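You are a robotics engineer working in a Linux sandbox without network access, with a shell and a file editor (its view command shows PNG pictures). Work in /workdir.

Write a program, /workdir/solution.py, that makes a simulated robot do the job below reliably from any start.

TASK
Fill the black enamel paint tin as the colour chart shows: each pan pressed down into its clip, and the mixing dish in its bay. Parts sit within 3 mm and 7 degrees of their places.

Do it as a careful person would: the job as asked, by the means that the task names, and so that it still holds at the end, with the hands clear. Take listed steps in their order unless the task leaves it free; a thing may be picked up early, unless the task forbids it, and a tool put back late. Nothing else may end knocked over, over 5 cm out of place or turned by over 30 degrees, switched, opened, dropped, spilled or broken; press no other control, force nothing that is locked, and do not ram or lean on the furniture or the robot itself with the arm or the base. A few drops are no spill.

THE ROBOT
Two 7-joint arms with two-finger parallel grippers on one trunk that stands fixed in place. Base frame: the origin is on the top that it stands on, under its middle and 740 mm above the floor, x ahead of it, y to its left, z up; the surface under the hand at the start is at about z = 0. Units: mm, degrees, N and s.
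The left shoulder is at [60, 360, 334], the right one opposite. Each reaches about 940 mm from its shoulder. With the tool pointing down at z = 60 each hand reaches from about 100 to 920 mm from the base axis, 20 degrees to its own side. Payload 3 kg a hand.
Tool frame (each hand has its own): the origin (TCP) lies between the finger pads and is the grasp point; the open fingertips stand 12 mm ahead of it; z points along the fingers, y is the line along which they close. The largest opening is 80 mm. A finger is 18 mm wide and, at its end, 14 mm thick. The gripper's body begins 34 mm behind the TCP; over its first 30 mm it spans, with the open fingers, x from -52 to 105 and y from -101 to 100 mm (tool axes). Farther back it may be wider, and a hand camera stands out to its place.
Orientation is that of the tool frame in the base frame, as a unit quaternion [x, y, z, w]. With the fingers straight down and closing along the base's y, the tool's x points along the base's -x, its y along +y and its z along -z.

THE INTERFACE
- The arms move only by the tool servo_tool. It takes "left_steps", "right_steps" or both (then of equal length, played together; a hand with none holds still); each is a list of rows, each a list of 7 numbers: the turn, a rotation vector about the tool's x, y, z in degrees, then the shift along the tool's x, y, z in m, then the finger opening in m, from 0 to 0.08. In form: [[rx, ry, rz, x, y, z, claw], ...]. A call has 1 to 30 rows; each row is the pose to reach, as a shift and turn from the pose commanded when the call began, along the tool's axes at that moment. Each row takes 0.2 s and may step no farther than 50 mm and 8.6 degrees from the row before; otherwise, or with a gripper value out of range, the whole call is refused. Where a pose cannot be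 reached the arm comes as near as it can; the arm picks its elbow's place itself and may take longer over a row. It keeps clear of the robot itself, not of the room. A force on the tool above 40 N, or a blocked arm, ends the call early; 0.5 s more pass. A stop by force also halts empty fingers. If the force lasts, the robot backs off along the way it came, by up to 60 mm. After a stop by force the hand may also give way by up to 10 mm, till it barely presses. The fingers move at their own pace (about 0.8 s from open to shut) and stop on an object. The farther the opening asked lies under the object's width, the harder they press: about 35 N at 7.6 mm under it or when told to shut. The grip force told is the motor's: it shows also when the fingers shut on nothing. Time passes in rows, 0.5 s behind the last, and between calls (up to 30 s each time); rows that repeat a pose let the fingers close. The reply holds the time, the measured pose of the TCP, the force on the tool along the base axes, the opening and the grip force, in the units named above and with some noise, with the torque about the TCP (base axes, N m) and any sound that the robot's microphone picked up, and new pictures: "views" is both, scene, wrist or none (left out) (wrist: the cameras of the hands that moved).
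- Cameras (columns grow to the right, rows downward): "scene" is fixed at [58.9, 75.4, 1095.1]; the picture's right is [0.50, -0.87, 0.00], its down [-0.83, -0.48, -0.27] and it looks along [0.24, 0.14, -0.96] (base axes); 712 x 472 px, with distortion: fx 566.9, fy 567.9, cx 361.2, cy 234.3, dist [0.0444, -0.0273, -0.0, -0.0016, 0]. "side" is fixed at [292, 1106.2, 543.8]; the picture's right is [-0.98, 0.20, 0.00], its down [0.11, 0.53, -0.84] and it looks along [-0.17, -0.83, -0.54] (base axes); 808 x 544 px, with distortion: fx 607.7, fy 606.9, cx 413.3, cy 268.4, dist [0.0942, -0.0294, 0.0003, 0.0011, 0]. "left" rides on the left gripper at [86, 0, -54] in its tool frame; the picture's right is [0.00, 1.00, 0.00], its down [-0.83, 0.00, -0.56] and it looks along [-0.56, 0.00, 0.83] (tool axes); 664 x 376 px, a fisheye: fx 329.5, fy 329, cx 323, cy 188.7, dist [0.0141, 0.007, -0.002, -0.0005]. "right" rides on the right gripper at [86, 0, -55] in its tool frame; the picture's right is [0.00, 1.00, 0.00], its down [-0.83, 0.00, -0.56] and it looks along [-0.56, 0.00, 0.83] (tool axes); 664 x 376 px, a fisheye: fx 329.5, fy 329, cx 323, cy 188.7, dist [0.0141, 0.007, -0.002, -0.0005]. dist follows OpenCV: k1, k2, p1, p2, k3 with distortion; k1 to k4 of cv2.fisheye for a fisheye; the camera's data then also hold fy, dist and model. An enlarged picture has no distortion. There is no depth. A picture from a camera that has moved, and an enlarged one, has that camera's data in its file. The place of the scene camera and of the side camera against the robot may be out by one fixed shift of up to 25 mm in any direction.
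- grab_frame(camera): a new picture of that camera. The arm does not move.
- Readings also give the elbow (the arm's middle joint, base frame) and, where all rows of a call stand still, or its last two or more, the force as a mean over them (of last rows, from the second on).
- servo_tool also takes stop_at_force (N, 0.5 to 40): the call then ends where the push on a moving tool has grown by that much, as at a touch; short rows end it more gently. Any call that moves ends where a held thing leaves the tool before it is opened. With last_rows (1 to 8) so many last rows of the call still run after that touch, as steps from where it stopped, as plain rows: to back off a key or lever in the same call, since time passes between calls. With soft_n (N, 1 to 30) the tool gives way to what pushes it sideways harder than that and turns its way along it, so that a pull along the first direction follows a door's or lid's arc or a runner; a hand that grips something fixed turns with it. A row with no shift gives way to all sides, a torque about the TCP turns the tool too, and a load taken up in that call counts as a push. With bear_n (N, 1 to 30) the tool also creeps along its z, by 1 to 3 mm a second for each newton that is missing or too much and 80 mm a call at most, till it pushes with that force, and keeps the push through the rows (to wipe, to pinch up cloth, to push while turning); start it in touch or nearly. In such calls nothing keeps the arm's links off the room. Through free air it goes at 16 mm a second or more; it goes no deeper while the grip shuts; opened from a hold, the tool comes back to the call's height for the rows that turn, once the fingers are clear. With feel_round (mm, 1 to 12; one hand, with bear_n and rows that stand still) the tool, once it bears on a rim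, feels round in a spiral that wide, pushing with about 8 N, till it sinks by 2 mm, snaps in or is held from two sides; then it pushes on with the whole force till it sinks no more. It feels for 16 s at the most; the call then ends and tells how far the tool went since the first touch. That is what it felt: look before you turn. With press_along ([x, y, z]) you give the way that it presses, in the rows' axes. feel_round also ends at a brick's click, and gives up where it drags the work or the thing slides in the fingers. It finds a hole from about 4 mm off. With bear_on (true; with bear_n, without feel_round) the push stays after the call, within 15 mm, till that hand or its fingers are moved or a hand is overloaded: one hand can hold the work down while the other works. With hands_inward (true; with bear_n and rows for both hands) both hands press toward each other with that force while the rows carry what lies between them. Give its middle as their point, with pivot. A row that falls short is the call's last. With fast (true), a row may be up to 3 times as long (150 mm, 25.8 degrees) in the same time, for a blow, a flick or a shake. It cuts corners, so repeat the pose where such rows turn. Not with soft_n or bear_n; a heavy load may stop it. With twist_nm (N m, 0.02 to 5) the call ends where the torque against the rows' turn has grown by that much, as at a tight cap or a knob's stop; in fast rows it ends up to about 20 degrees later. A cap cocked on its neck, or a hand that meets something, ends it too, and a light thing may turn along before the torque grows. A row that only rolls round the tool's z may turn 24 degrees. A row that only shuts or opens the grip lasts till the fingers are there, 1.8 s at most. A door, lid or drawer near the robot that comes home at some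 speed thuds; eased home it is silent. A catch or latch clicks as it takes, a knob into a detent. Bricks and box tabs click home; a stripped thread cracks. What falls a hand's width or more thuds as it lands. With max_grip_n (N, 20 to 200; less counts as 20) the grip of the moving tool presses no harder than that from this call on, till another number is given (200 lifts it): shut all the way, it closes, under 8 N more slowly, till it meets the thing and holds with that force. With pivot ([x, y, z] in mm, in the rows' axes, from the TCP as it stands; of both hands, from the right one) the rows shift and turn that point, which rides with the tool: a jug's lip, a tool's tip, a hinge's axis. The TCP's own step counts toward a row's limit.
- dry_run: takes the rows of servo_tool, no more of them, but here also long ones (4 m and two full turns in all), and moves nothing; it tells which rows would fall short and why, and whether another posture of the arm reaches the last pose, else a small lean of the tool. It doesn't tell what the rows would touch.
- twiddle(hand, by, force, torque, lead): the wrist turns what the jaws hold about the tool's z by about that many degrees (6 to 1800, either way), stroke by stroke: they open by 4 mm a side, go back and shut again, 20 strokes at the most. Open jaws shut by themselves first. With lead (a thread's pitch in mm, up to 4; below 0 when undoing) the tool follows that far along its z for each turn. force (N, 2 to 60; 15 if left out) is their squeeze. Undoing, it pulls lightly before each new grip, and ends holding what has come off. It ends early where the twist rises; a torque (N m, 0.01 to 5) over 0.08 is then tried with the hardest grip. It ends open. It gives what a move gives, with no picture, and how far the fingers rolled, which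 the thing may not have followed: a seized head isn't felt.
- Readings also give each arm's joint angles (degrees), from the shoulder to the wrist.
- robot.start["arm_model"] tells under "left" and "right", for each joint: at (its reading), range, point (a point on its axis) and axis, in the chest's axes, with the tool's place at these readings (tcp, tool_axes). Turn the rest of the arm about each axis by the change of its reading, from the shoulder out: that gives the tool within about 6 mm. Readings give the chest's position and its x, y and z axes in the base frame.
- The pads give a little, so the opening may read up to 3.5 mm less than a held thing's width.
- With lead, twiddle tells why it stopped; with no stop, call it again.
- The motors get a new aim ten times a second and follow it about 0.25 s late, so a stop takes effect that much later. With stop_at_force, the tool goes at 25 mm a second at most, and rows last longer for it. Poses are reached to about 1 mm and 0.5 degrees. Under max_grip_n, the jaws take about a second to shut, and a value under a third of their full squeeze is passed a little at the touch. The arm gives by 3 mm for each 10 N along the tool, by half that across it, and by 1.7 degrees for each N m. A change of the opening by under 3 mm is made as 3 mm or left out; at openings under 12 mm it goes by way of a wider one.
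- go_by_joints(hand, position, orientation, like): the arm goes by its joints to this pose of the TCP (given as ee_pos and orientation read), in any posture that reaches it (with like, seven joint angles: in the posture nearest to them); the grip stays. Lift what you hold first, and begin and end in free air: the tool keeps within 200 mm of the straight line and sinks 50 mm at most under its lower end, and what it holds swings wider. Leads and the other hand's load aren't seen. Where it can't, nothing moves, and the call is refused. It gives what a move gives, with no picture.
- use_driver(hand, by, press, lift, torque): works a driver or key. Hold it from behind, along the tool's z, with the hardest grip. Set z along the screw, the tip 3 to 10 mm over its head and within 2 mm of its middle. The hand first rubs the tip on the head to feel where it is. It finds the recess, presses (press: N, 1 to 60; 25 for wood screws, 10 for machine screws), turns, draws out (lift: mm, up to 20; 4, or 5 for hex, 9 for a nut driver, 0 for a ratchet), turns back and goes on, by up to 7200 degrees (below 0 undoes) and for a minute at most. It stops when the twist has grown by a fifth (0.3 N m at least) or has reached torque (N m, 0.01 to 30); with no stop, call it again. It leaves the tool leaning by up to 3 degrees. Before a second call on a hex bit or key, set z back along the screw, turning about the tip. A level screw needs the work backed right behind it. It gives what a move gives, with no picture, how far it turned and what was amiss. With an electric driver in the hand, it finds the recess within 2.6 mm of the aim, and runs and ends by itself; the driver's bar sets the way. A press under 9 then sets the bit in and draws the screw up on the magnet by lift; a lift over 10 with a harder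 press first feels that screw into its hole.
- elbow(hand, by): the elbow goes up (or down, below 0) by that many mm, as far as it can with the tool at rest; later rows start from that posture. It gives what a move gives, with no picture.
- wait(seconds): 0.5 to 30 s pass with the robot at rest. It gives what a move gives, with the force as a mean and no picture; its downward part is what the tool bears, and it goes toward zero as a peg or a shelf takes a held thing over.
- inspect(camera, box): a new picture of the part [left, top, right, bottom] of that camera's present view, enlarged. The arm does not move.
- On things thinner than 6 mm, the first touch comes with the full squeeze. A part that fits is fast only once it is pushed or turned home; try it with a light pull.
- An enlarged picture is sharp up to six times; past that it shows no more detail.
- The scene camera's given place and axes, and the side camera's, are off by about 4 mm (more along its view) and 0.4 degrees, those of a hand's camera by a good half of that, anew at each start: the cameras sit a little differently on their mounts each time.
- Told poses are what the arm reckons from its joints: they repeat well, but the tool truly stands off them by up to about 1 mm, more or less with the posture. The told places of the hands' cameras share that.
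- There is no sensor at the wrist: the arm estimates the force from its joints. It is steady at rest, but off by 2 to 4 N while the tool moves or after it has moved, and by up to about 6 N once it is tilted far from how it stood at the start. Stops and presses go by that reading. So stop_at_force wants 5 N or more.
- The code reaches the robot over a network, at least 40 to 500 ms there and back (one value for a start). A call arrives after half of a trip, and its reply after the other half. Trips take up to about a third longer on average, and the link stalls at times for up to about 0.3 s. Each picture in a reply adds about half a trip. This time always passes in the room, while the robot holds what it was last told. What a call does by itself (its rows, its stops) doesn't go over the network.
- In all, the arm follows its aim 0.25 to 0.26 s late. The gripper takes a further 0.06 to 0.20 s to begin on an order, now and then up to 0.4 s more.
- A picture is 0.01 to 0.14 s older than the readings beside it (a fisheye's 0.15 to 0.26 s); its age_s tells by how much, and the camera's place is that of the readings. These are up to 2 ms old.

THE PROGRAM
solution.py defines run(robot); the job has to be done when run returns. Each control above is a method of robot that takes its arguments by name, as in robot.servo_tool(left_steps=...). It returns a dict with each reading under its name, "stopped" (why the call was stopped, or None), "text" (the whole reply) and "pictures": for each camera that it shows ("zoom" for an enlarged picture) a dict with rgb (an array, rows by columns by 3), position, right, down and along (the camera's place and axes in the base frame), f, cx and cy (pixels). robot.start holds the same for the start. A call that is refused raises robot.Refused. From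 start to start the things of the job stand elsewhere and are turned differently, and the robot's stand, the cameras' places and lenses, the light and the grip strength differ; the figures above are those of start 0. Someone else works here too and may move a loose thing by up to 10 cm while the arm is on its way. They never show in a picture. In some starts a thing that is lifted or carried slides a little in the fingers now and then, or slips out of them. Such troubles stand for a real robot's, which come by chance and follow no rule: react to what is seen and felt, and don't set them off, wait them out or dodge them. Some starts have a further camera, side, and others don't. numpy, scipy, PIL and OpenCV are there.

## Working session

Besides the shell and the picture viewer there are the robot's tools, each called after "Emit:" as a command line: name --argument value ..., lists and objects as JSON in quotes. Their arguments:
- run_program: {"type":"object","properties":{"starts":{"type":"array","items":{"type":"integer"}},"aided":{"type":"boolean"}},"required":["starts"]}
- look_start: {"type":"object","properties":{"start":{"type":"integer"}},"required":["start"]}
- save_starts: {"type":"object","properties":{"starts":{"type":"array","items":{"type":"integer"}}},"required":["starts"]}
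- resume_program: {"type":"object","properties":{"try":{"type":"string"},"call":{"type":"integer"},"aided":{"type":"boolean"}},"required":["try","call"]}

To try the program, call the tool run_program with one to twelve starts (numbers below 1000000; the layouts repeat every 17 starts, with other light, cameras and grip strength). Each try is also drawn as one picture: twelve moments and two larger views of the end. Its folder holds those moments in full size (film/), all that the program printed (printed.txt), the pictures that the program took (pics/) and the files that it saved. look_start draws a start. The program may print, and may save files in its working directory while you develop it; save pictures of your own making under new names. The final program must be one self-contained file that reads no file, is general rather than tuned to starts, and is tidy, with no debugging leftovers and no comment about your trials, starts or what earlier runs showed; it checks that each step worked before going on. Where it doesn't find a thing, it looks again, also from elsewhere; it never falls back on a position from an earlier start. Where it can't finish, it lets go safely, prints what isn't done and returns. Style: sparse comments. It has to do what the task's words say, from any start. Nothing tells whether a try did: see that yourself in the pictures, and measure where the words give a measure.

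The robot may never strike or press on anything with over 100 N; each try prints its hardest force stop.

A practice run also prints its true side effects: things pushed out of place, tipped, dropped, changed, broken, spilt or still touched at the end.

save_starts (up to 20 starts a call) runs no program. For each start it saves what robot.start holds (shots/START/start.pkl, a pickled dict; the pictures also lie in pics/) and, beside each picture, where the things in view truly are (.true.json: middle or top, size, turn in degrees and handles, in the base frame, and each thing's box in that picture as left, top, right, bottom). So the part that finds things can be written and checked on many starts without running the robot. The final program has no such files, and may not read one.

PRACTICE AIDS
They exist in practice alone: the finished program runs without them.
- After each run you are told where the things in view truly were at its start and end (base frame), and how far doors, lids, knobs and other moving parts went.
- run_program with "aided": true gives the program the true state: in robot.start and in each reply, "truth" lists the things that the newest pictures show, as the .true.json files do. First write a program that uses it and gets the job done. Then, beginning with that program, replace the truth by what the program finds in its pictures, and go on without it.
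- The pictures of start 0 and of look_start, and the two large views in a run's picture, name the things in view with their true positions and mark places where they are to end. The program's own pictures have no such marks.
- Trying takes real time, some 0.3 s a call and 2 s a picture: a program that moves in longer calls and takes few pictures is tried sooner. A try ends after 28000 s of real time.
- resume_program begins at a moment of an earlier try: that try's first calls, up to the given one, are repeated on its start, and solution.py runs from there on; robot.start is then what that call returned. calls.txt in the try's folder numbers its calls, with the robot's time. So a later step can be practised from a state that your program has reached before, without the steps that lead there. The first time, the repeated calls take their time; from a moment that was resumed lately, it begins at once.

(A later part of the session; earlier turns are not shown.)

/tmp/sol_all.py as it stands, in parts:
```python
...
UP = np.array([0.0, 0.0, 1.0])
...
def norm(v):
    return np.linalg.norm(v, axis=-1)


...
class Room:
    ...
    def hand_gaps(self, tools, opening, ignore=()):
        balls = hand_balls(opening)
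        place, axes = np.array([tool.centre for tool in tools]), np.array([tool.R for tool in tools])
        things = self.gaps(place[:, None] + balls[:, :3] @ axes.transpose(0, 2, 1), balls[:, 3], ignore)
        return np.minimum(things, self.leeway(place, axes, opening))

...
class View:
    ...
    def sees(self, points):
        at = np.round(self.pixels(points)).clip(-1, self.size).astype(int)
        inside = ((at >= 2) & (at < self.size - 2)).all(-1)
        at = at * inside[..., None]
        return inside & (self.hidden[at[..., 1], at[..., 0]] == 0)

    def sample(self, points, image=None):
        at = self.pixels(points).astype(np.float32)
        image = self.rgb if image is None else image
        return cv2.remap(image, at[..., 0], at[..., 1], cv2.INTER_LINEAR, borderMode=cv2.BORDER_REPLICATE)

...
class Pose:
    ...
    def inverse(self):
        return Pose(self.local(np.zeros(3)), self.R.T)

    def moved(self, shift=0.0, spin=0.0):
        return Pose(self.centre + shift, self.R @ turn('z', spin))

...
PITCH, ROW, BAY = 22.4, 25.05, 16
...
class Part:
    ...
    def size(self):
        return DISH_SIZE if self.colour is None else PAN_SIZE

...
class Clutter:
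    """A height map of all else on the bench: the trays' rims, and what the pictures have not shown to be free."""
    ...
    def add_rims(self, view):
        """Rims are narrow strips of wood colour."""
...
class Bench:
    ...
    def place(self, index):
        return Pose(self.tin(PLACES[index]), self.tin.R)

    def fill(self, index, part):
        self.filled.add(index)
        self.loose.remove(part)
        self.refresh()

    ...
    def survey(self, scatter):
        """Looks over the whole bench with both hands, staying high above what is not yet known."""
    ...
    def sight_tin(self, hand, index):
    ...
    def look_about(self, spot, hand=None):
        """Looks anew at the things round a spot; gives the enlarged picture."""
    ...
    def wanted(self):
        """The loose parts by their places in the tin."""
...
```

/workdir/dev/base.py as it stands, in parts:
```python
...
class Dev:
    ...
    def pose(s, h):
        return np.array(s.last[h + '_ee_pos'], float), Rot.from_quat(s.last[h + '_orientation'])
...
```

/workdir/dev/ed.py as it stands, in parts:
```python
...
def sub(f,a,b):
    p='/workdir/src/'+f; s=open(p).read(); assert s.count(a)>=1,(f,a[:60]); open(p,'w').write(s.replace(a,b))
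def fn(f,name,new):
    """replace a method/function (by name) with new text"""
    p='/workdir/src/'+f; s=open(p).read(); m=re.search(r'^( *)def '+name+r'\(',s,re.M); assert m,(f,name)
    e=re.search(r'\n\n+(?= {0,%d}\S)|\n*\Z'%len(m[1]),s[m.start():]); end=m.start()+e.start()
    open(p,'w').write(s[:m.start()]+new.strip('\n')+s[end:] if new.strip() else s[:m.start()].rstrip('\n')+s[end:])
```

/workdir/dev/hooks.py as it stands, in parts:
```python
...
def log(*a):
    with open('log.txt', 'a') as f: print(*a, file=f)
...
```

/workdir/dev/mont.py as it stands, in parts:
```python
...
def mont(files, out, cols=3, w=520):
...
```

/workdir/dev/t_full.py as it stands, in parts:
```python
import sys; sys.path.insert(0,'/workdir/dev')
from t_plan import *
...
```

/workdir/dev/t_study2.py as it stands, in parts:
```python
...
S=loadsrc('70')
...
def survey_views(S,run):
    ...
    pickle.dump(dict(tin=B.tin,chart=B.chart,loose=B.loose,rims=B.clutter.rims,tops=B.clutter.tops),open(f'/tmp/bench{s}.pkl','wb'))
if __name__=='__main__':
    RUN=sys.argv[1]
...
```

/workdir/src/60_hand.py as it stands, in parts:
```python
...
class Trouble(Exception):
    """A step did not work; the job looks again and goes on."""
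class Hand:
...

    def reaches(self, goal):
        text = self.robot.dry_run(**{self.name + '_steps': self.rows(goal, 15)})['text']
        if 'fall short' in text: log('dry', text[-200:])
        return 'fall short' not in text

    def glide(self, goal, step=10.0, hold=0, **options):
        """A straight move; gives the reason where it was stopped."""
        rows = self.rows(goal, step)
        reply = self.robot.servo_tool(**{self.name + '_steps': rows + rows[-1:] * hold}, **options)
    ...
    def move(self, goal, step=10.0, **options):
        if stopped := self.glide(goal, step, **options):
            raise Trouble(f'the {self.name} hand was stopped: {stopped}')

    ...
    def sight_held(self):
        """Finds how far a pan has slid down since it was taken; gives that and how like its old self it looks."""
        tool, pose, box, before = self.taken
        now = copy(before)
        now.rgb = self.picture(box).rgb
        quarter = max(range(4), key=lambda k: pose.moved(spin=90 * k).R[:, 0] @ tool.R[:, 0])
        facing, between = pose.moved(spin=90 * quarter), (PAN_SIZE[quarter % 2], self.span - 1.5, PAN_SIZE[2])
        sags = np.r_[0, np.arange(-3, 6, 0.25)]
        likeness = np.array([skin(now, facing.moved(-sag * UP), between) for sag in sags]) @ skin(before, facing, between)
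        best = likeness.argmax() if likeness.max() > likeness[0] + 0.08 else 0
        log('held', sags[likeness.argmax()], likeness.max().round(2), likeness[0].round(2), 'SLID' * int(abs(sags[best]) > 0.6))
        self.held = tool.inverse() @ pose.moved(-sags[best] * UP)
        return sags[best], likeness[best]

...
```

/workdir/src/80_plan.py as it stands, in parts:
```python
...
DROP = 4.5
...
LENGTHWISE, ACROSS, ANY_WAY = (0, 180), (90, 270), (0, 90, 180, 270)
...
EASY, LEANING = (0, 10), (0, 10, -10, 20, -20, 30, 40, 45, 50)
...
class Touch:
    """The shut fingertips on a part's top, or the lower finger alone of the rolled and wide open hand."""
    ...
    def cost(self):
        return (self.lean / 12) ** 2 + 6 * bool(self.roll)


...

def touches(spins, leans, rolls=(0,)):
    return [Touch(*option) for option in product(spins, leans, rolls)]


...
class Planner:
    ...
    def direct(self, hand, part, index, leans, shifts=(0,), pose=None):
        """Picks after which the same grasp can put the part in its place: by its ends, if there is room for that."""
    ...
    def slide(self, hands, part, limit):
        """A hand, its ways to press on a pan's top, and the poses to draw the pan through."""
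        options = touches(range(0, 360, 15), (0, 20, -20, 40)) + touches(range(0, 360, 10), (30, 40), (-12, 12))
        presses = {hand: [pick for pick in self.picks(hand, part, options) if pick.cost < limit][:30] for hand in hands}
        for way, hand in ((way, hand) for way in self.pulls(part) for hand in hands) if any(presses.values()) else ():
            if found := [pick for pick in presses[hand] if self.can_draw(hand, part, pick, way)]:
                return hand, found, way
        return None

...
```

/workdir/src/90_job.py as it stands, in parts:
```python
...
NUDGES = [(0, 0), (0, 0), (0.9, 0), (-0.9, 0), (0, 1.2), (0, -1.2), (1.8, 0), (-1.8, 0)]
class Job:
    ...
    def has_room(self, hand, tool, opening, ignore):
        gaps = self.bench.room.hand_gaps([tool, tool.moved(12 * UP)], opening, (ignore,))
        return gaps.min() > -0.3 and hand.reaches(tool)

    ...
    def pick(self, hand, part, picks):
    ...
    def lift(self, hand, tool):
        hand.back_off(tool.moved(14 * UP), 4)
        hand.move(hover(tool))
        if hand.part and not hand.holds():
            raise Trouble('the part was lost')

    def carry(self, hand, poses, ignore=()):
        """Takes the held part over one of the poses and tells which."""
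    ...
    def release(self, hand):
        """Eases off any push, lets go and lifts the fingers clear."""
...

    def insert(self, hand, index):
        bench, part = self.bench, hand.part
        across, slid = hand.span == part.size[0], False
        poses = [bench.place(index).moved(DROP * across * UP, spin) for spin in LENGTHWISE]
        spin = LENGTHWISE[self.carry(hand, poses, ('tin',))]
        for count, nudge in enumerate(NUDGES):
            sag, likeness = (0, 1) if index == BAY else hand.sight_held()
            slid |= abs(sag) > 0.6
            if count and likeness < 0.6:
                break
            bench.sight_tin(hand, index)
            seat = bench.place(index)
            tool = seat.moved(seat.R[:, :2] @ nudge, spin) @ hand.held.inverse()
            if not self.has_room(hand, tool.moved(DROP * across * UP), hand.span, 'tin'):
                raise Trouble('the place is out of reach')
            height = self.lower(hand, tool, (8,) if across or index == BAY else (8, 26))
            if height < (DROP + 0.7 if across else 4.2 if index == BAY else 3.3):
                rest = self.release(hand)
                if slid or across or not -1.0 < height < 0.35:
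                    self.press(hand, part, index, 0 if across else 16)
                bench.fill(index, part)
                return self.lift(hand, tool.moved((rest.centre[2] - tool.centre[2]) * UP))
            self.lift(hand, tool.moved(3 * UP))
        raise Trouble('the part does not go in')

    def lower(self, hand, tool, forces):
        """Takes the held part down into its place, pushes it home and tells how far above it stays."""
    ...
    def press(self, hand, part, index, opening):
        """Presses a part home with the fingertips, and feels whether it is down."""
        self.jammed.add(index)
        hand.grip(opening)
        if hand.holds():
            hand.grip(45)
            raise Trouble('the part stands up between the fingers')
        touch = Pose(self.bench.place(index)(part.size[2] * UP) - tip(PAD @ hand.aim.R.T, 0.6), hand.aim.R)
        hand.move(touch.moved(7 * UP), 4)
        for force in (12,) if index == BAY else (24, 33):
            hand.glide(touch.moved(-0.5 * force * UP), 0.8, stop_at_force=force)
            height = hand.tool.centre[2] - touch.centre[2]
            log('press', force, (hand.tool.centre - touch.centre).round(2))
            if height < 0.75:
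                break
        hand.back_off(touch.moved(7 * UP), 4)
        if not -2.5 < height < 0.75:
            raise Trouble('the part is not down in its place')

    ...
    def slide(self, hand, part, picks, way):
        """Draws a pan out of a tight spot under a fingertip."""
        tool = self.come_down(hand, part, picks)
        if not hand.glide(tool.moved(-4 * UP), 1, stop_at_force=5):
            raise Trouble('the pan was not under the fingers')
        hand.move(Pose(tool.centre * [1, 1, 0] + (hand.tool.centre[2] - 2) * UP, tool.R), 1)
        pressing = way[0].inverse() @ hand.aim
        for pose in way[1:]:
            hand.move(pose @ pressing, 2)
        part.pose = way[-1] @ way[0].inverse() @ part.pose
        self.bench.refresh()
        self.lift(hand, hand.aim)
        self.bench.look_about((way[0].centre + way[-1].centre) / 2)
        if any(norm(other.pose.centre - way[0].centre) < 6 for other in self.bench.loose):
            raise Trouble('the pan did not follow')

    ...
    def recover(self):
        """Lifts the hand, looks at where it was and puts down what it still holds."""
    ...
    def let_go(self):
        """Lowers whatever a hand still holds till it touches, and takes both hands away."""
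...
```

View /workdir/v/t.png

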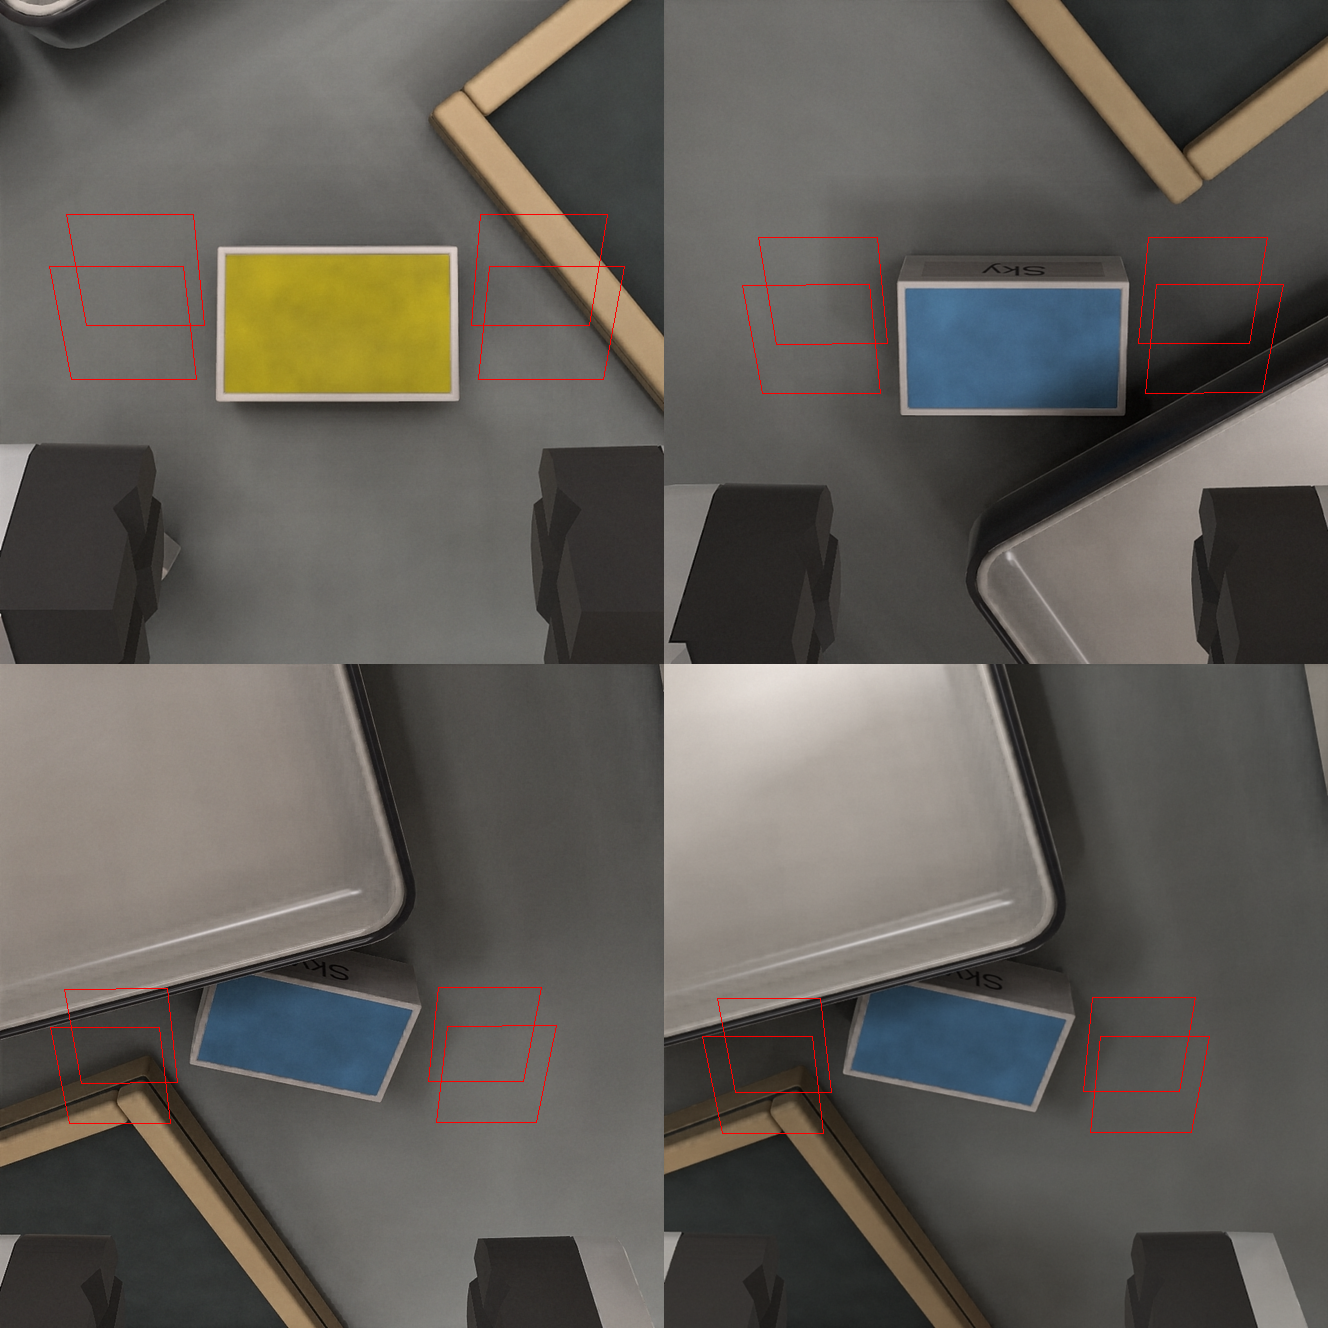

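```bash
cd /workdir; cat > dev/t_rims.py <<'EOF'
import sys; sys.path.insert(0,'/workdir/dev')
from t_study2 import *
def one(run):
    S.log=lambda *a:None
    vs,cs=survey_views(S,run); C=S.Clutter(); mos=np.zeros((*C.rims.shape,3),np.uint8); best=np.zeros(C.rims.shape)
    for v in vs[1::2]:
        C.add_rims(v); s=v.origin-C.ground; q=v.sees(C.ground)*(s[...,2]/S.norm(s))**2/S.norm(s); m=q>best; mos[m]=v.sample(C.ground)[m]; best=np.maximum(best,q)
    mos[C.rims]=(255,0,0); im=mos[150:760,130:420].transpose(1,0,2)[::-1,::-1].copy(); cv2.putText(im,run,(5,20),0,.6,(255,255,0),2); return im[...,::-1]
if __name__=='__main__':
    with Pool(2) as P: ims=P.map(one,sys.argv[1].split(','),1)
    mont(ims,'/workdir/v/t.png',int(sys.argv[2]),int(sys.argv[3]))
EOF
python3 dev/t_rims.py $(ls runs | grep ^021 | tr '\n' ',' | sed 's/,$//') 3 610
```

```text
(no output)
```

View /workdir/v/t.png

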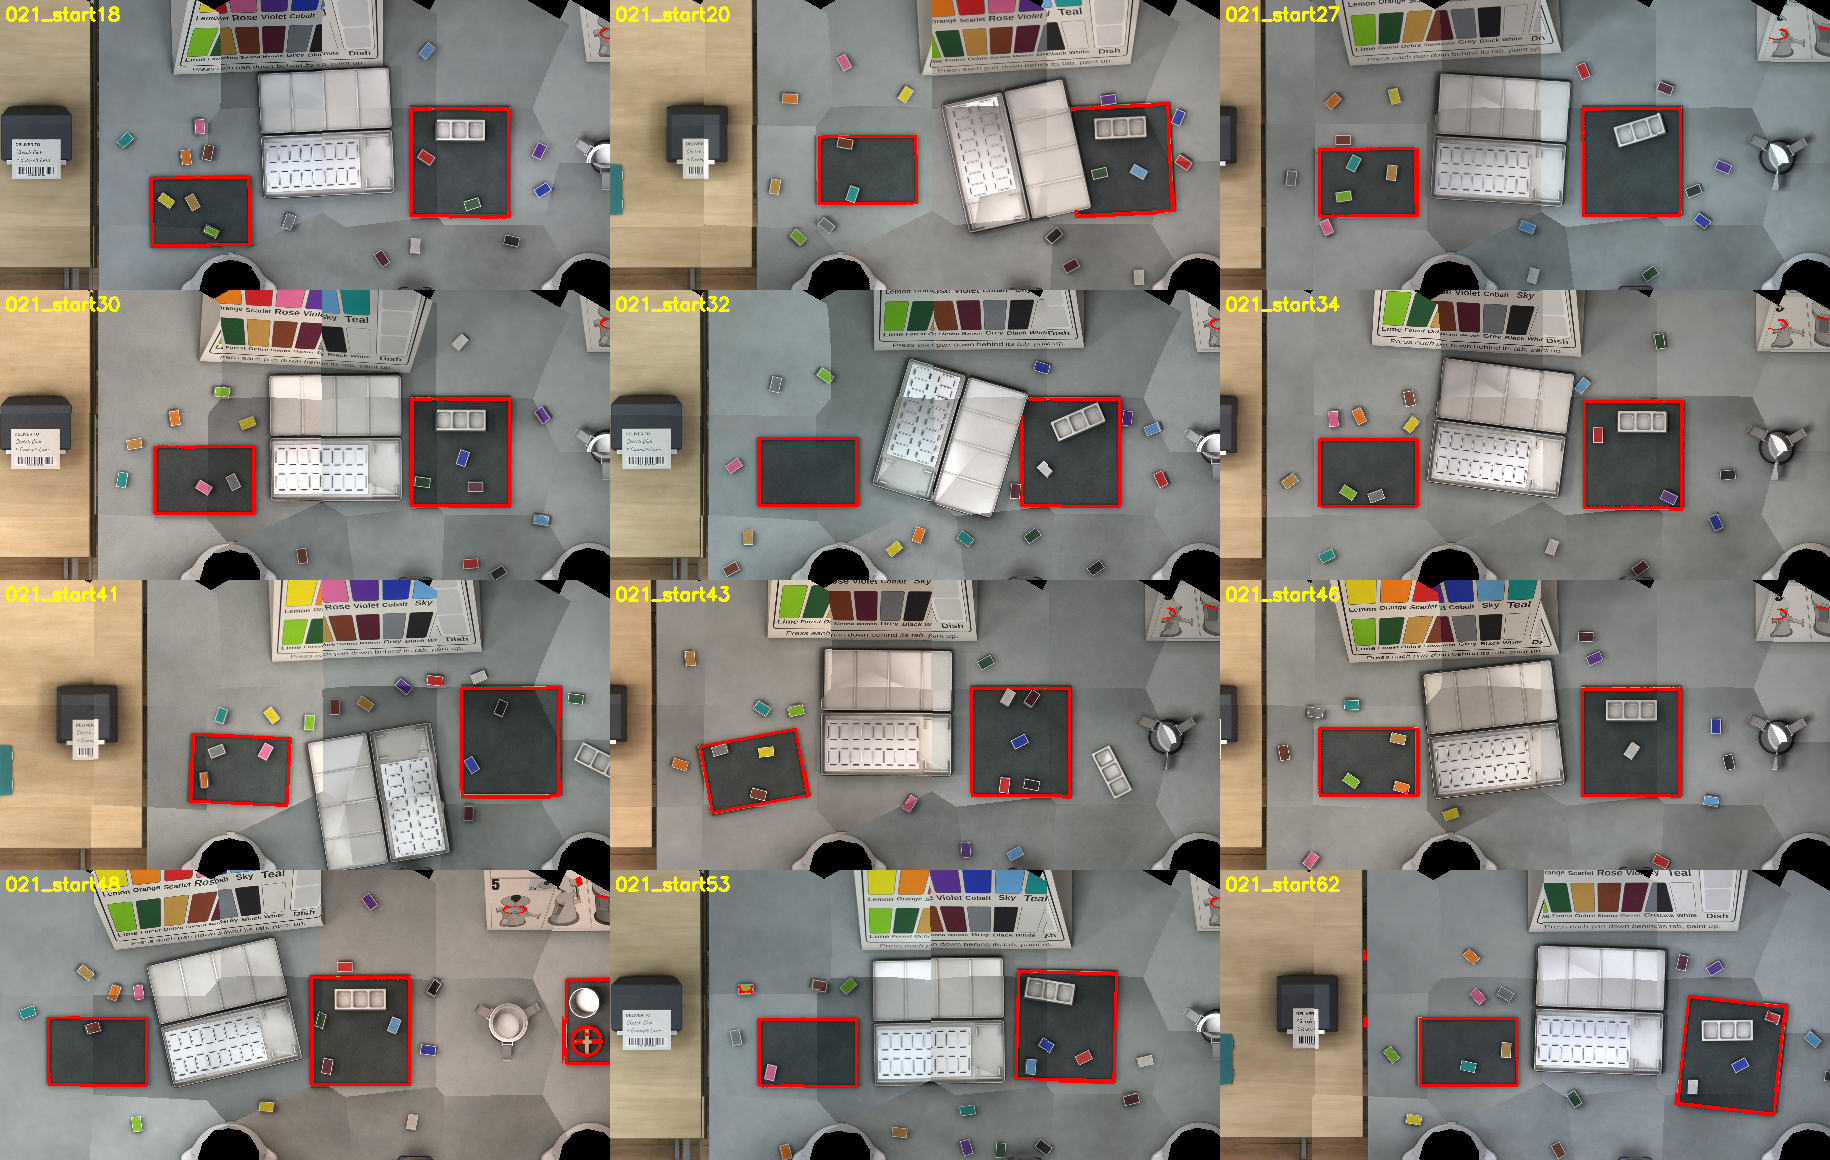

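```bash
cd /workdir; cat > /tmp/e5.py <<'EOF'
import sys; sys.path.insert(0,'/workdir/dev')
from ed import *
fn('60_hand.py','reaches','''
    def reaches(self, goal):
        """Whether the hand can go to just above a pose, and down to it."""
        rows = self.rows(goal.moved(12 * UP), 10) + self.rows(goal, 10)[-1:]
        text = self.robot.dry_run(**{self.name + '_steps': rows})['text']
        if 'fall short' in text: log('dry', text[-200:])
        return 'fall short' not in text
''')
sub('80_plan.py','''def touches(spins, leans, rolls=(0,)):
    return [Touch(*option) for option in product(spins, leans, rolls)]''','''def touches(spins, leans, rolls=(0,), shifts=(0,)):
    return [Touch(*option) for option in product(spins, leans, rolls, shifts)]''')
sub('80_plan.py',"return (self.lean / 12) ** 2 + 6 * bool(self.roll)","return (self.lean / 12) ** 2 + 6 * bool(self.roll) + abs(self.shift) / 2")
sub('80_plan.py',"options = touches(range(0, 360, 15), (0, 20, -20, 40)) + touches(range(0, 360, 10), (30, 40), (-12, 12))",
"""options = (touches(range(0, 360, 15), (0, 20, -20, 40))
                   + touches(range(0, 360, 10), (30, 40), (-12, 12), (0, 3.5)))""")
sub('90_job.py','''        if not hand.glide(tool.moved(-4 * UP), 1, stop_at_force=5):''','''        if not hand.glide(tool.moved(-7 * UP), 1, stop_at_force=5):''')
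fn('90_job.py','insert','''
    def insert(self, hand, index):
        bench, part = self.bench, hand.part
        across = hand.span == part.size[0]
        poses = [bench.place(index).moved(DROP * across * UP, spin) for spin in LENGTHWISE]
        spin = LENGTHWISE[self.carry(hand, poses, ('tin',))]
        for count, nudge in enumerate(NUDGES):
            if index != BAY and hand.sight_held() < 0.5 and count:
                break
            bench.sight_tin(hand, index)
            seat = bench.place(index)
            tool = seat.moved(seat.R[:, :2] @ nudge, spin) @ hand.held.inverse()
            if not self.has_room(hand, tool.moved(DROP * across * UP), hand.span, 'tin'):
                raise Trouble('the place is out of reach')
            height = self.lower(hand, tool, (8,) if across or index == BAY else (8, 26))
            if height < (DROP + 0.7 if across else 4.2 if index == BAY else 3.3):
                rest = self.release(hand)
                self.press(hand, part, index, 0 if across else 16)
                bench.fill(index, part)
                return self.lift(hand, rest)
            self.lift(hand, tool.moved(3 * UP))
        raise Trouble('the part does not go in')
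''')
sub('90_job.py','if not -2.5 < height < 0.75:','if not -2.5 < height < 1.3:')
sub('60_hand.py','return sags[best], likeness[best]','return likeness[best]')
sub('60_hand.py','"""Finds how far a pan has slid down since it was taken; gives that and how like its old self it looks."""','"""Notes how far a pan has slid down since it was taken, and tells how like its old self it looks."""')
EOF
python3 /tmp/e5.py; dev/build.sh; cat > /tmp/main_drop.py <<'EOF'


def run(robot):
    import pickle
    job = Job(robot); B = job.bench; B.survey(0)
    rng = np.random.default_rng(int(abs(B.tin.centre[0]) * 100)); n = 0
    for index, part in B.wanted().items():
        if index == BAY or n >= 7: continue
        try:
            for hand in sorted(B.hands.values(), key=lambda h: h is not B.hand):
                picks = job.planner.direct(hand, part, index, LEANING)
                if picks and picks[0].cost < 24: break
            else: continue
            log('== direct', index, hand.name, picks[0].choice, round(picks[0].cost), part.pose.centre.round(1))
            job.pick(hand, part, picks)
            way = (B.place(index).centre - hand.aim.centre) * [1, 1, 0]
            d = min(norm(way), rng.uniform(20, 200)); way /= norm(way)
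            h = rng.choice([0, 0, 0, 30, 70])
            start = hand.aim.moved(way * max(d - 60, 0) + h * UP)
            end = start.moved(way * 75)
            if B.room.hand_gaps([start, end], 40).min() < 5 or not hand.reaches(end): 
                end = start = hand.aim.moved(h * UP)
            hand.move(start, 20)
            speed = rng.choice([15, 25])
            hand.asked = 45
            hand.glide(end, speed)
            hand.part = None; n += 1
            log('DROP', index, start.centre.round(), end.centre.round(), speed)
            B.look_about(start.centre)
            log('AFTER', index, index in B.wanted() and B.wanted()[index].pose.centre.round())
        except Trouble as t:
            log('TROUBLE', t); job.recover()
    job.let_go()
EOF
dev/build.sh /tmp/main_drop.py
```

```text
built
built
```

```bash
cd /workdir && wc -l src/*.py && cat /tmp/main_drop.py && cat dev/build.sh dev/hooks.py
```

```text
   38 src/00_head.py
  160 src/10_body.py
  150 src/20_room.py
   58 src/30_camera.py
  120 src/35_shape.py
  182 src/40_things.py
   72 src/45_clutter.py
  187 src/60_hand.py
  266 src/70_bench.py
  215 src/80_plan.py
  318 src/90_job.py
 1766 total


def run(robot):
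    import pickle
    job = Job(robot); B = job.bench; B.survey(0)
    rng = np.random.default_rng(int(abs(B.tin.centre[0]) * 100)); n = 0
    for index, part in B.wanted().items():
        if index == BAY or n >= 7: continue
        try:
            for hand in sorted(B.hands.values(), key=lambda h: h is not B.hand):
                picks = job.planner.direct(hand, part, index, LEANING)
                if picks and picks[0].cost < 24: break
            else: continue
            log('== direct', index, hand.name, picks[0].choice, round(picks[0].cost), part.pose.centre.round(1))
            job.pick(hand, part, picks)
            way = (B.place(index).centre - hand.aim.centre) * [1, 1, 0]
            d = min(norm(way), rng.uniform(20, 200)); way /= norm(way)
            h = rng.choice([0, 0, 0, 30, 70])
            start = hand.aim.moved(way * max(d - 60, 0) + h * UP)
            end = start.moved(way * 75)
            if B.room.hand_gaps([start, end], 40).min() < 5 or not hand.reaches(end): 
                end = start = hand.aim.moved(h * UP)
            hand.move(start, 20)
            speed = rng.choice([15, 25])
            hand.asked = 45
            hand.glide(end, speed)
            hand.part = None; n += 1
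            log('DROP', index, start.centre.round(), end.centre.round(), speed)
            B.look_about(start.centre)
            log('AFTER', index, index in B.wanted() and B.wanted()[index].pose.centre.round())
        except Trouble as t:
            log('TROUBLE', t); job.recover()
    job.let_go()
#!/bin/bash
# dev build: build.sh [extra main file]
cd /workdir; cat src/*.py dev/hooks.py "$@" > solution.py; python3 -m py_compile solution.py && echo built
import pickle, time
np.set_printoptions(suppress=True, linewidth=200)
_count = [0]
def log(*a):
    with open('log.txt', 'a') as f: print(*a, file=f)
def keep(hand, view, picture):
    _count[0] += 1
    pic = dict(picture); ok, pic['rgb'] = cv2.imencode('.png', np.ascontiguousarray(pic['rgb'][..., ::-1]))
    held = hand.held and (hand.held.centre, hand.held.R)
    pickle.dump(dict(pic=pic, hand=hand.name, place=hand.tool.centre, axes=hand.tool.R, width=hand.width, joints=dict(hand.room.joints),
                     origin=view.origin, vaxes=view.axes, hidden=np.packbits(view.hidden), held=held), open(f'k{_count[0]:03d}.pkl', 'wb'))
    log('picture', _count[0], hand.name, 'zoom' if view.fisheye is None else 'whole')
```

```bash
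cd /workdir && cat src/90_job.py
```

```text
# ---------------------------------------------------------------- the job

NAMES = 'lemon orange scarlet rose violet cobalt sky teal lime forest ochre sienna maroon grey black white dish'.split()
NUDGES = [(0, 0), (0, 0), (0.9, 0), (-0.9, 0), (0, 1.2), (0, -1.2), (1.8, 0), (-1.8, 0)]


class Job:
    def __init__(self, robot):
        self.bench = Bench(robot)
        self.planner = Planner(self.bench)
        self.attempt = None
        self.tries, self.jammed = Counter(), set()

    def approach(self, hand, reaches):
        self.bench.use(hand)
        for reach in reaches[:6]:
            if not self.bench.room.was_refused(hand.arm, reach.posture) and hand.travel(reach.posture):
                return reach.choice
        raise Trouble('there is no way to get there')

    def has_room(self, hand, tool, opening, ignore):
        gaps = self.bench.room.hand_gaps([tool, tool.moved(12 * UP)], opening, (ignore,))
        return gaps.min() > -0.3 and hand.reaches(tool)

    def come_down(self, hand, part, picks):
        """Goes over a part, measures it and gives the tool's pose for the grasp."""
        opening = picks[0].choice.opening(part)
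        hand.grip(opening)
        self.attempt = (hand.name, picks[0].choice.tool(part, part.pose))
        grasp = self.approach(hand, [pick for pick in picks if pick.choice.opening(part) == opening])
        self.attempt = (hand.name, grasp.tool(part, part.pose))
        self.bench.sight(hand, part)
        for shift in (0, 1.5, -1.5):
            tool = replace(grasp, shift=grasp.shift + shift).tool(part, part.pose)
            if self.has_room(hand, tool, opening, part):
                hand.move(tool.moved(12 * UP), hold=1)
                return tool
        raise Trouble('there is no room for the fingers')

    def pick(self, hand, part, picks):
        tool, span = self.come_down(hand, part, picks), part.span(picks[0].choice.spin)
        hand.move(tool, 2, hold=1, stop_at_force=7)
        log('there', (hand.tool.centre - tool.centre).round(2))
        if norm(hand.tool.centre - tool.centre) > 1.5:
            raise Trouble('the hand did not get to the part')
        hand.grip(max(span - 8, 0) if span < norm(part.size[:2]) else 10)
        if not hand.holds() or hand.width > span + 1.5:
            hand.grip(span + 4)
            raise Trouble('the fingers did not close on the part')
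        hand.take(part, tool.inverse() @ part.pose, span)
        self.bench.loose.remove(part)
        self.bench.refresh()
        self.lift(hand, tool)

    def lift(self, hand, tool):
        hand.back_off(tool.moved(14 * UP), 4)
        hand.move(hover(tool))
        if hand.part and not hand.holds():
            raise Trouble('the part was lost')

    def carry(self, hand, poses, ignore=()):
        """Takes the held part over one of the poses and tells which."""
        tools = [pose @ hand.held.inverse() for pose in poses]
        choice = self.approach(hand, self.planner.reaches(hand, tools, hand.span + 5, ignore))
        self.attempt = (hand.name, tools[choice])
        if not hand.holds():
            raise Trouble('the part was lost')
        return choice

    def release(self, hand):
        """Eases off any push, lets go and lifts the fingers clear."""
        rest = Pose(hand.aim.centre * [1, 1, 0] + hand.tool.centre[2] * UP, hand.aim.R)
        if rest.centre[2] > hand.aim.centre[2] + 1:
            hand.back_off(rest, 3)
        hand.grip(hand.span + 5)
        part, hand.part, pose = hand.part, None, hand.tool @ hand.held
        part.pose = Pose(pose.centre, turn('z', yaw_of(pose.R)))
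        self.bench.loose.append(part)
        self.bench.refresh()
        hand.back_off(rest.moved(12 * UP), 4)
        return rest

    def insert(self, hand, index):
        bench, part = self.bench, hand.part
        across = hand.span == part.size[0]
        poses = [bench.place(index).moved(DROP * across * UP, spin) for spin in LENGTHWISE]
        spin = LENGTHWISE[self.carry(hand, poses, ('tin',))]
        for count, nudge in enumerate(NUDGES):
            if index != BAY and hand.sight_held() < 0.5 and count:
                break
            bench.sight_tin(hand, index)
            seat = bench.place(index)
            tool = seat.moved(seat.R[:, :2] @ nudge, spin) @ hand.held.inverse()
            if not self.has_room(hand, tool.moved(DROP * across * UP), hand.span, 'tin'):
                raise Trouble('the place is out of reach')
            height = self.lower(hand, tool, (8,) if across or index == BAY else (8, 26))
            if height < (DROP + 0.7 if across else 4.2 if index == BAY else 3.3):
                rest = self.release(hand)
                self.press(hand, part, index, 0 if across else 16)
                bench.fill(index, part)
                return self.lift(hand, rest)
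            self.lift(hand, tool.moved(3 * UP))
        raise Trouble('the part does not go in')

    def lower(self, hand, tool, forces):
        """Takes the held part down into its place, pushes it home and tells how far above it stays."""
        hand.move(tool.moved(17 * UP), hold=2)
        for force in forces:
            hand.glide(tool.moved(-0.45 * force * UP), 1.2 if force < 10 else 0.8, stop_at_force=force)
            height = hand.tool.centre[2] - tool.centre[2]
            log('seat', force, (hand.tool.centre - tool.centre).round(2))
            if not hand.holds():
                raise Trouble('the part was lost')
            if height > 8.5:
                raise Trouble('something lies in the place')
            if height > 4.6:
                break
        return height

    def press(self, hand, part, index, opening):
        """Presses a part home with the fingertips, and feels whether it is down."""
        self.jammed.add(index)
        hand.grip(opening)
        if hand.holds():
            hand.grip(45)
            raise Trouble('the part stands up between the fingers')
        touch = Pose(self.bench.place(index)(part.size[2] * UP) - tip(PAD @ hand.aim.R.T, 0.6), hand.aim.R)
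        hand.move(touch.moved(7 * UP), 4)
        for force in (12,) if index == BAY else (24, 33):
            hand.glide(touch.moved(-0.5 * force * UP), 0.8, stop_at_force=force)
            height = hand.tool.centre[2] - touch.centre[2]
            log('press', force, (hand.tool.centre - touch.centre).round(2))
            if height < 0.75:
                break
        hand.back_off(touch.moved(7 * UP), 4)
        if not -2.5 < height < 1.3:
            raise Trouble('the part is not down in its place')

    def set_down(self, hand, poses):
        part, askew = hand.part, hand.span == norm(hand.part.size[:2])
        tool = poses[self.carry(hand, poses)] @ hand.held.inverse()
        if not hand.reaches(tool):
            raise Trouble('the spot is out of reach')
        hand.move(tool.moved(26 * UP))
        hand.glide(tool.moved(-5 * UP), 1.5, stop_at_force=6)
        if hand.tool.centre[2] - tool.centre[2] > TRAY + 4.5:
            raise Trouble('something is in the way')
        rest = self.release(hand)
        part.pose.centre[2] = TRAY * (part.pose.centre[2] > TRAY - 1.5)
        self.lift(hand, rest)
        if askew or part.colour is None:
            self.bench.look_about(part.pose.centre)

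    def slide(self, hand, part, picks, way):
        """Draws a pan out of a tight spot under a fingertip."""
        tool = self.come_down(hand, part, picks)
        if not hand.glide(tool.moved(-7 * UP), 1, stop_at_force=5):
            raise Trouble('the pan was not under the fingers')
        hand.move(Pose(tool.centre * [1, 1, 0] + (hand.tool.centre[2] - 2) * UP, tool.R), 1)
        pressing = way[0].inverse() @ hand.aim
        for pose in way[1:]:
            hand.move(pose @ pressing, 2)
        part.pose = way[-1] @ way[0].inverse() @ part.pose
        self.bench.refresh()
        self.lift(hand, hand.aim)
        self.bench.look_about((way[0].centre + way[-1].centre) / 2)
        if any(norm(other.pose.centre - way[0].centre) < 6 for other in self.bench.loose):
            raise Trouble('the pan did not follow')

    def press_home(self, hands, index, part):
        """Finishes a part that already lies in its place."""
        if index in self.jammed or not self.bench.is_at(part, index, 3):
            return False
        options = touches(LENGTHWISE if index == BAY else ANY_WAY, LEANING)
        opening, place = 16 * (index == BAY), self.bench.place(index)
        for hand in hands:
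            if reaches := self.planner.reaches(hand, [touch.tool(part, place) for touch in options], opening, ('tin', part)):
                log('== press', index, hand.name)
                self.tries[index] += 1
                hand.grip(opening)
                tool = options[self.approach(hand, reaches)].tool(part, place)
                hand.move(tool.moved(14 * UP))
                self.press(hand, part, index, opening)
                self.bench.fill(index, part)
                self.lift(hand, tool)
                return True
        return False

    def fit_directly(self, hands, parts, limit, leans, shifts=(0,)):
        for hand, (index, part) in product(hands, parts.items()):
            picks = [] if self.bench.in_tin(part) else self.planner.direct(hand, part, index, leans, shifts)
            if picks and picks[0].cost < limit:
                log('== direct', index, hand.name, picks[0].choice, round(picks[0].cost), part.pose.centre.round(1))
                self.tries[index] += 1
                self.jammed.discard(index)
                self.pick(hand, part, picks)
                self.insert(hand, index)
                return True
        return False

    def bring_out(self, hands, index, part, limit):
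        """Moves a part to where it is easier to take."""
        found = [(picks, hand) for hand in hands if (picks := self.planner.any_picks(hand, part))]
        for picks, hand in sorted(found, key=lambda pair: pair[0][0].cost):
            grasp = picks[0].choice
            if picks[0].cost < limit and (pose := self.planner.staged(hand, part, index, grasp, min(limit, 60))):
                log('== stage', index, hand.name, grasp, round(picks[0].cost), part.pose.centre.round(1), pose.centre)
                self.tries[index] += 1
                self.pick(hand, part, [pick for pick in picks if pick.choice.lean == grasp.lean])
                self.set_down(hand, [pose, pose.moved(spin=180)])
                return True
        easiest = min((picks[0].cost for picks, _ in found), default=np.inf)
        if index == BAY or self.bench.in_tin(part) or easiest < (20 if self.tries[index] < 2 else 70):
            return False
        if plan := self.planner.slide(hands, part, limit + 5):
            hand, picks, way = plan
            log('== slide', index, hand.name, picks[0].choice, round(picks[0].cost), part.pose.centre.round(1), way[-1].centre.round())
            self.tries[index] += 1
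            self.slide(hand, part, picks, way)
        return bool(plan)

    def advance(self, parts):
        """Does the easiest thing that brings one of the parts on; tells whether there was any."""
        hands = sorted(self.bench.hands.values(), key=lambda hand: hand is not self.bench.hand)
        return (any(self.press_home(hands, *item) for item in parts.items())
                or self.fit_directly(hands, parts, 20, EASY) or self.fit_directly(hands, parts, 26, LEANING)
                or any(self.fit_directly(hands, parts, limit + 12, LEANING, (0, -3, 3))
                       or any(self.bring_out(hands, *item, limit) for item in parts.items())
                       for limit in (25, 45, 80, 130)))

    def recover(self):
        """Lifts the hand, looks at where it was and puts down what it still holds."""
        bench, hand = self.bench, self.bench.hand
        spot, lost = hand.tool.centre, hand.part and not hand.holds()
        if lost:
            hand.part = None
        if spot[2] < 48:
            hand.back_off(hand.tool.moved(14 * UP), 4)
            hand.glide(hover(hand.aim.moved(-6 * UP)))
        if bench.room.clutter:
            bench.look_about(spot)
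        if lost:
            bench.search(spot)
        elif hand.part:
            landings = list(islice(self.planner.landings(hand.part, bench.aside(spot, 100)), 5))
            self.set_down(hand, [Pose(landing, turn('z', yaw)) for landing in landings for yaw in range(0, 360, 45)])

    def step(self):
        """Does the next thing: strays in the tin first, the dish last. Tells whether there was any."""
        bench, groups = self.bench, [{}, {}, {}]
        for index, part in bench.wanted().items() if bench.room.clutter else ():
            if self.tries[index] < 10:
                groups[0 if bench.in_tin(part) else 2 if index == BAY else 1][index] = part
        return any(self.advance(group) for group in groups if group)

    def rethink(self, attempt):
        """Looks again for whatever is missing or could not be reached."""
        bench = self.bench
        if not bench.room.clutter:
            return bench.survey(40 * attempt)
        for part in bench.wanted().values():
            bench.look_about(part.pose.centre)
        bench.search(bench.tin.centre)
        bench.room.refused.clear()

    def work(self):
        """Goes on till the tin is seen to be right or nothing more helps; gives the places still in doubt."""
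        bench, idle, checks, troubles, troubled = self.bench, 0, 0, 0, False
        while troubles < 25:
            try:
                if troubled:
                    self.recover()
                    troubled = False
                if self.step():
                    continue
                if len(bench.filled) < len(PLACES) and idle < 4:
                    idle += 1
                    self.rethink(idle - 1)
                    continue
                faults, checks = bench.check(), checks + 1
                if not faults or checks > 2:
                    return faults
                bench.filled -= faults
                self.jammed -= faults
                bench.look_about(bench.tin.centre)
            except Trouble as trouble:
                log('TROUBLE', trouble)
                self.planner.failures += [self.attempt] * bool(self.attempt)
                self.attempt, troubled, troubles = None, True, troubles + 1
        return set()

    def let_go(self):
        """Lowers whatever a hand still holds till it touches, and takes both hands away."""
        for hand in self.bench.hands.values():
            with suppress(Trouble):
                if hand.part and hand.holds():
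                    for _ in range(12):
                        if hand.glide(hand.aim.moved(-50 * UP), 2, stop_at_force=6):
                            break
                    self.lift(hand, self.release(hand))
        for hand in self.bench.hands.values():
            with suppress(Trouble):
                hand.park()


def run(robot):
    job = Job(robot)
    try:
        doubtful = job.work()
    finally:
        job.let_go()
    missing = [name for index, name in enumerate(NAMES) if index not in job.bench.filled]
    if missing:
        print('Not in the tin:', ', '.join(missing))
    if doubtful:
        print('Put in, but not seen as the chart shows:', ', '.join(NAMES[index] for index in sorted(doubtful)))
    if not missing and not doubtful:
        print('The tin is filled as the chart shows.')
```

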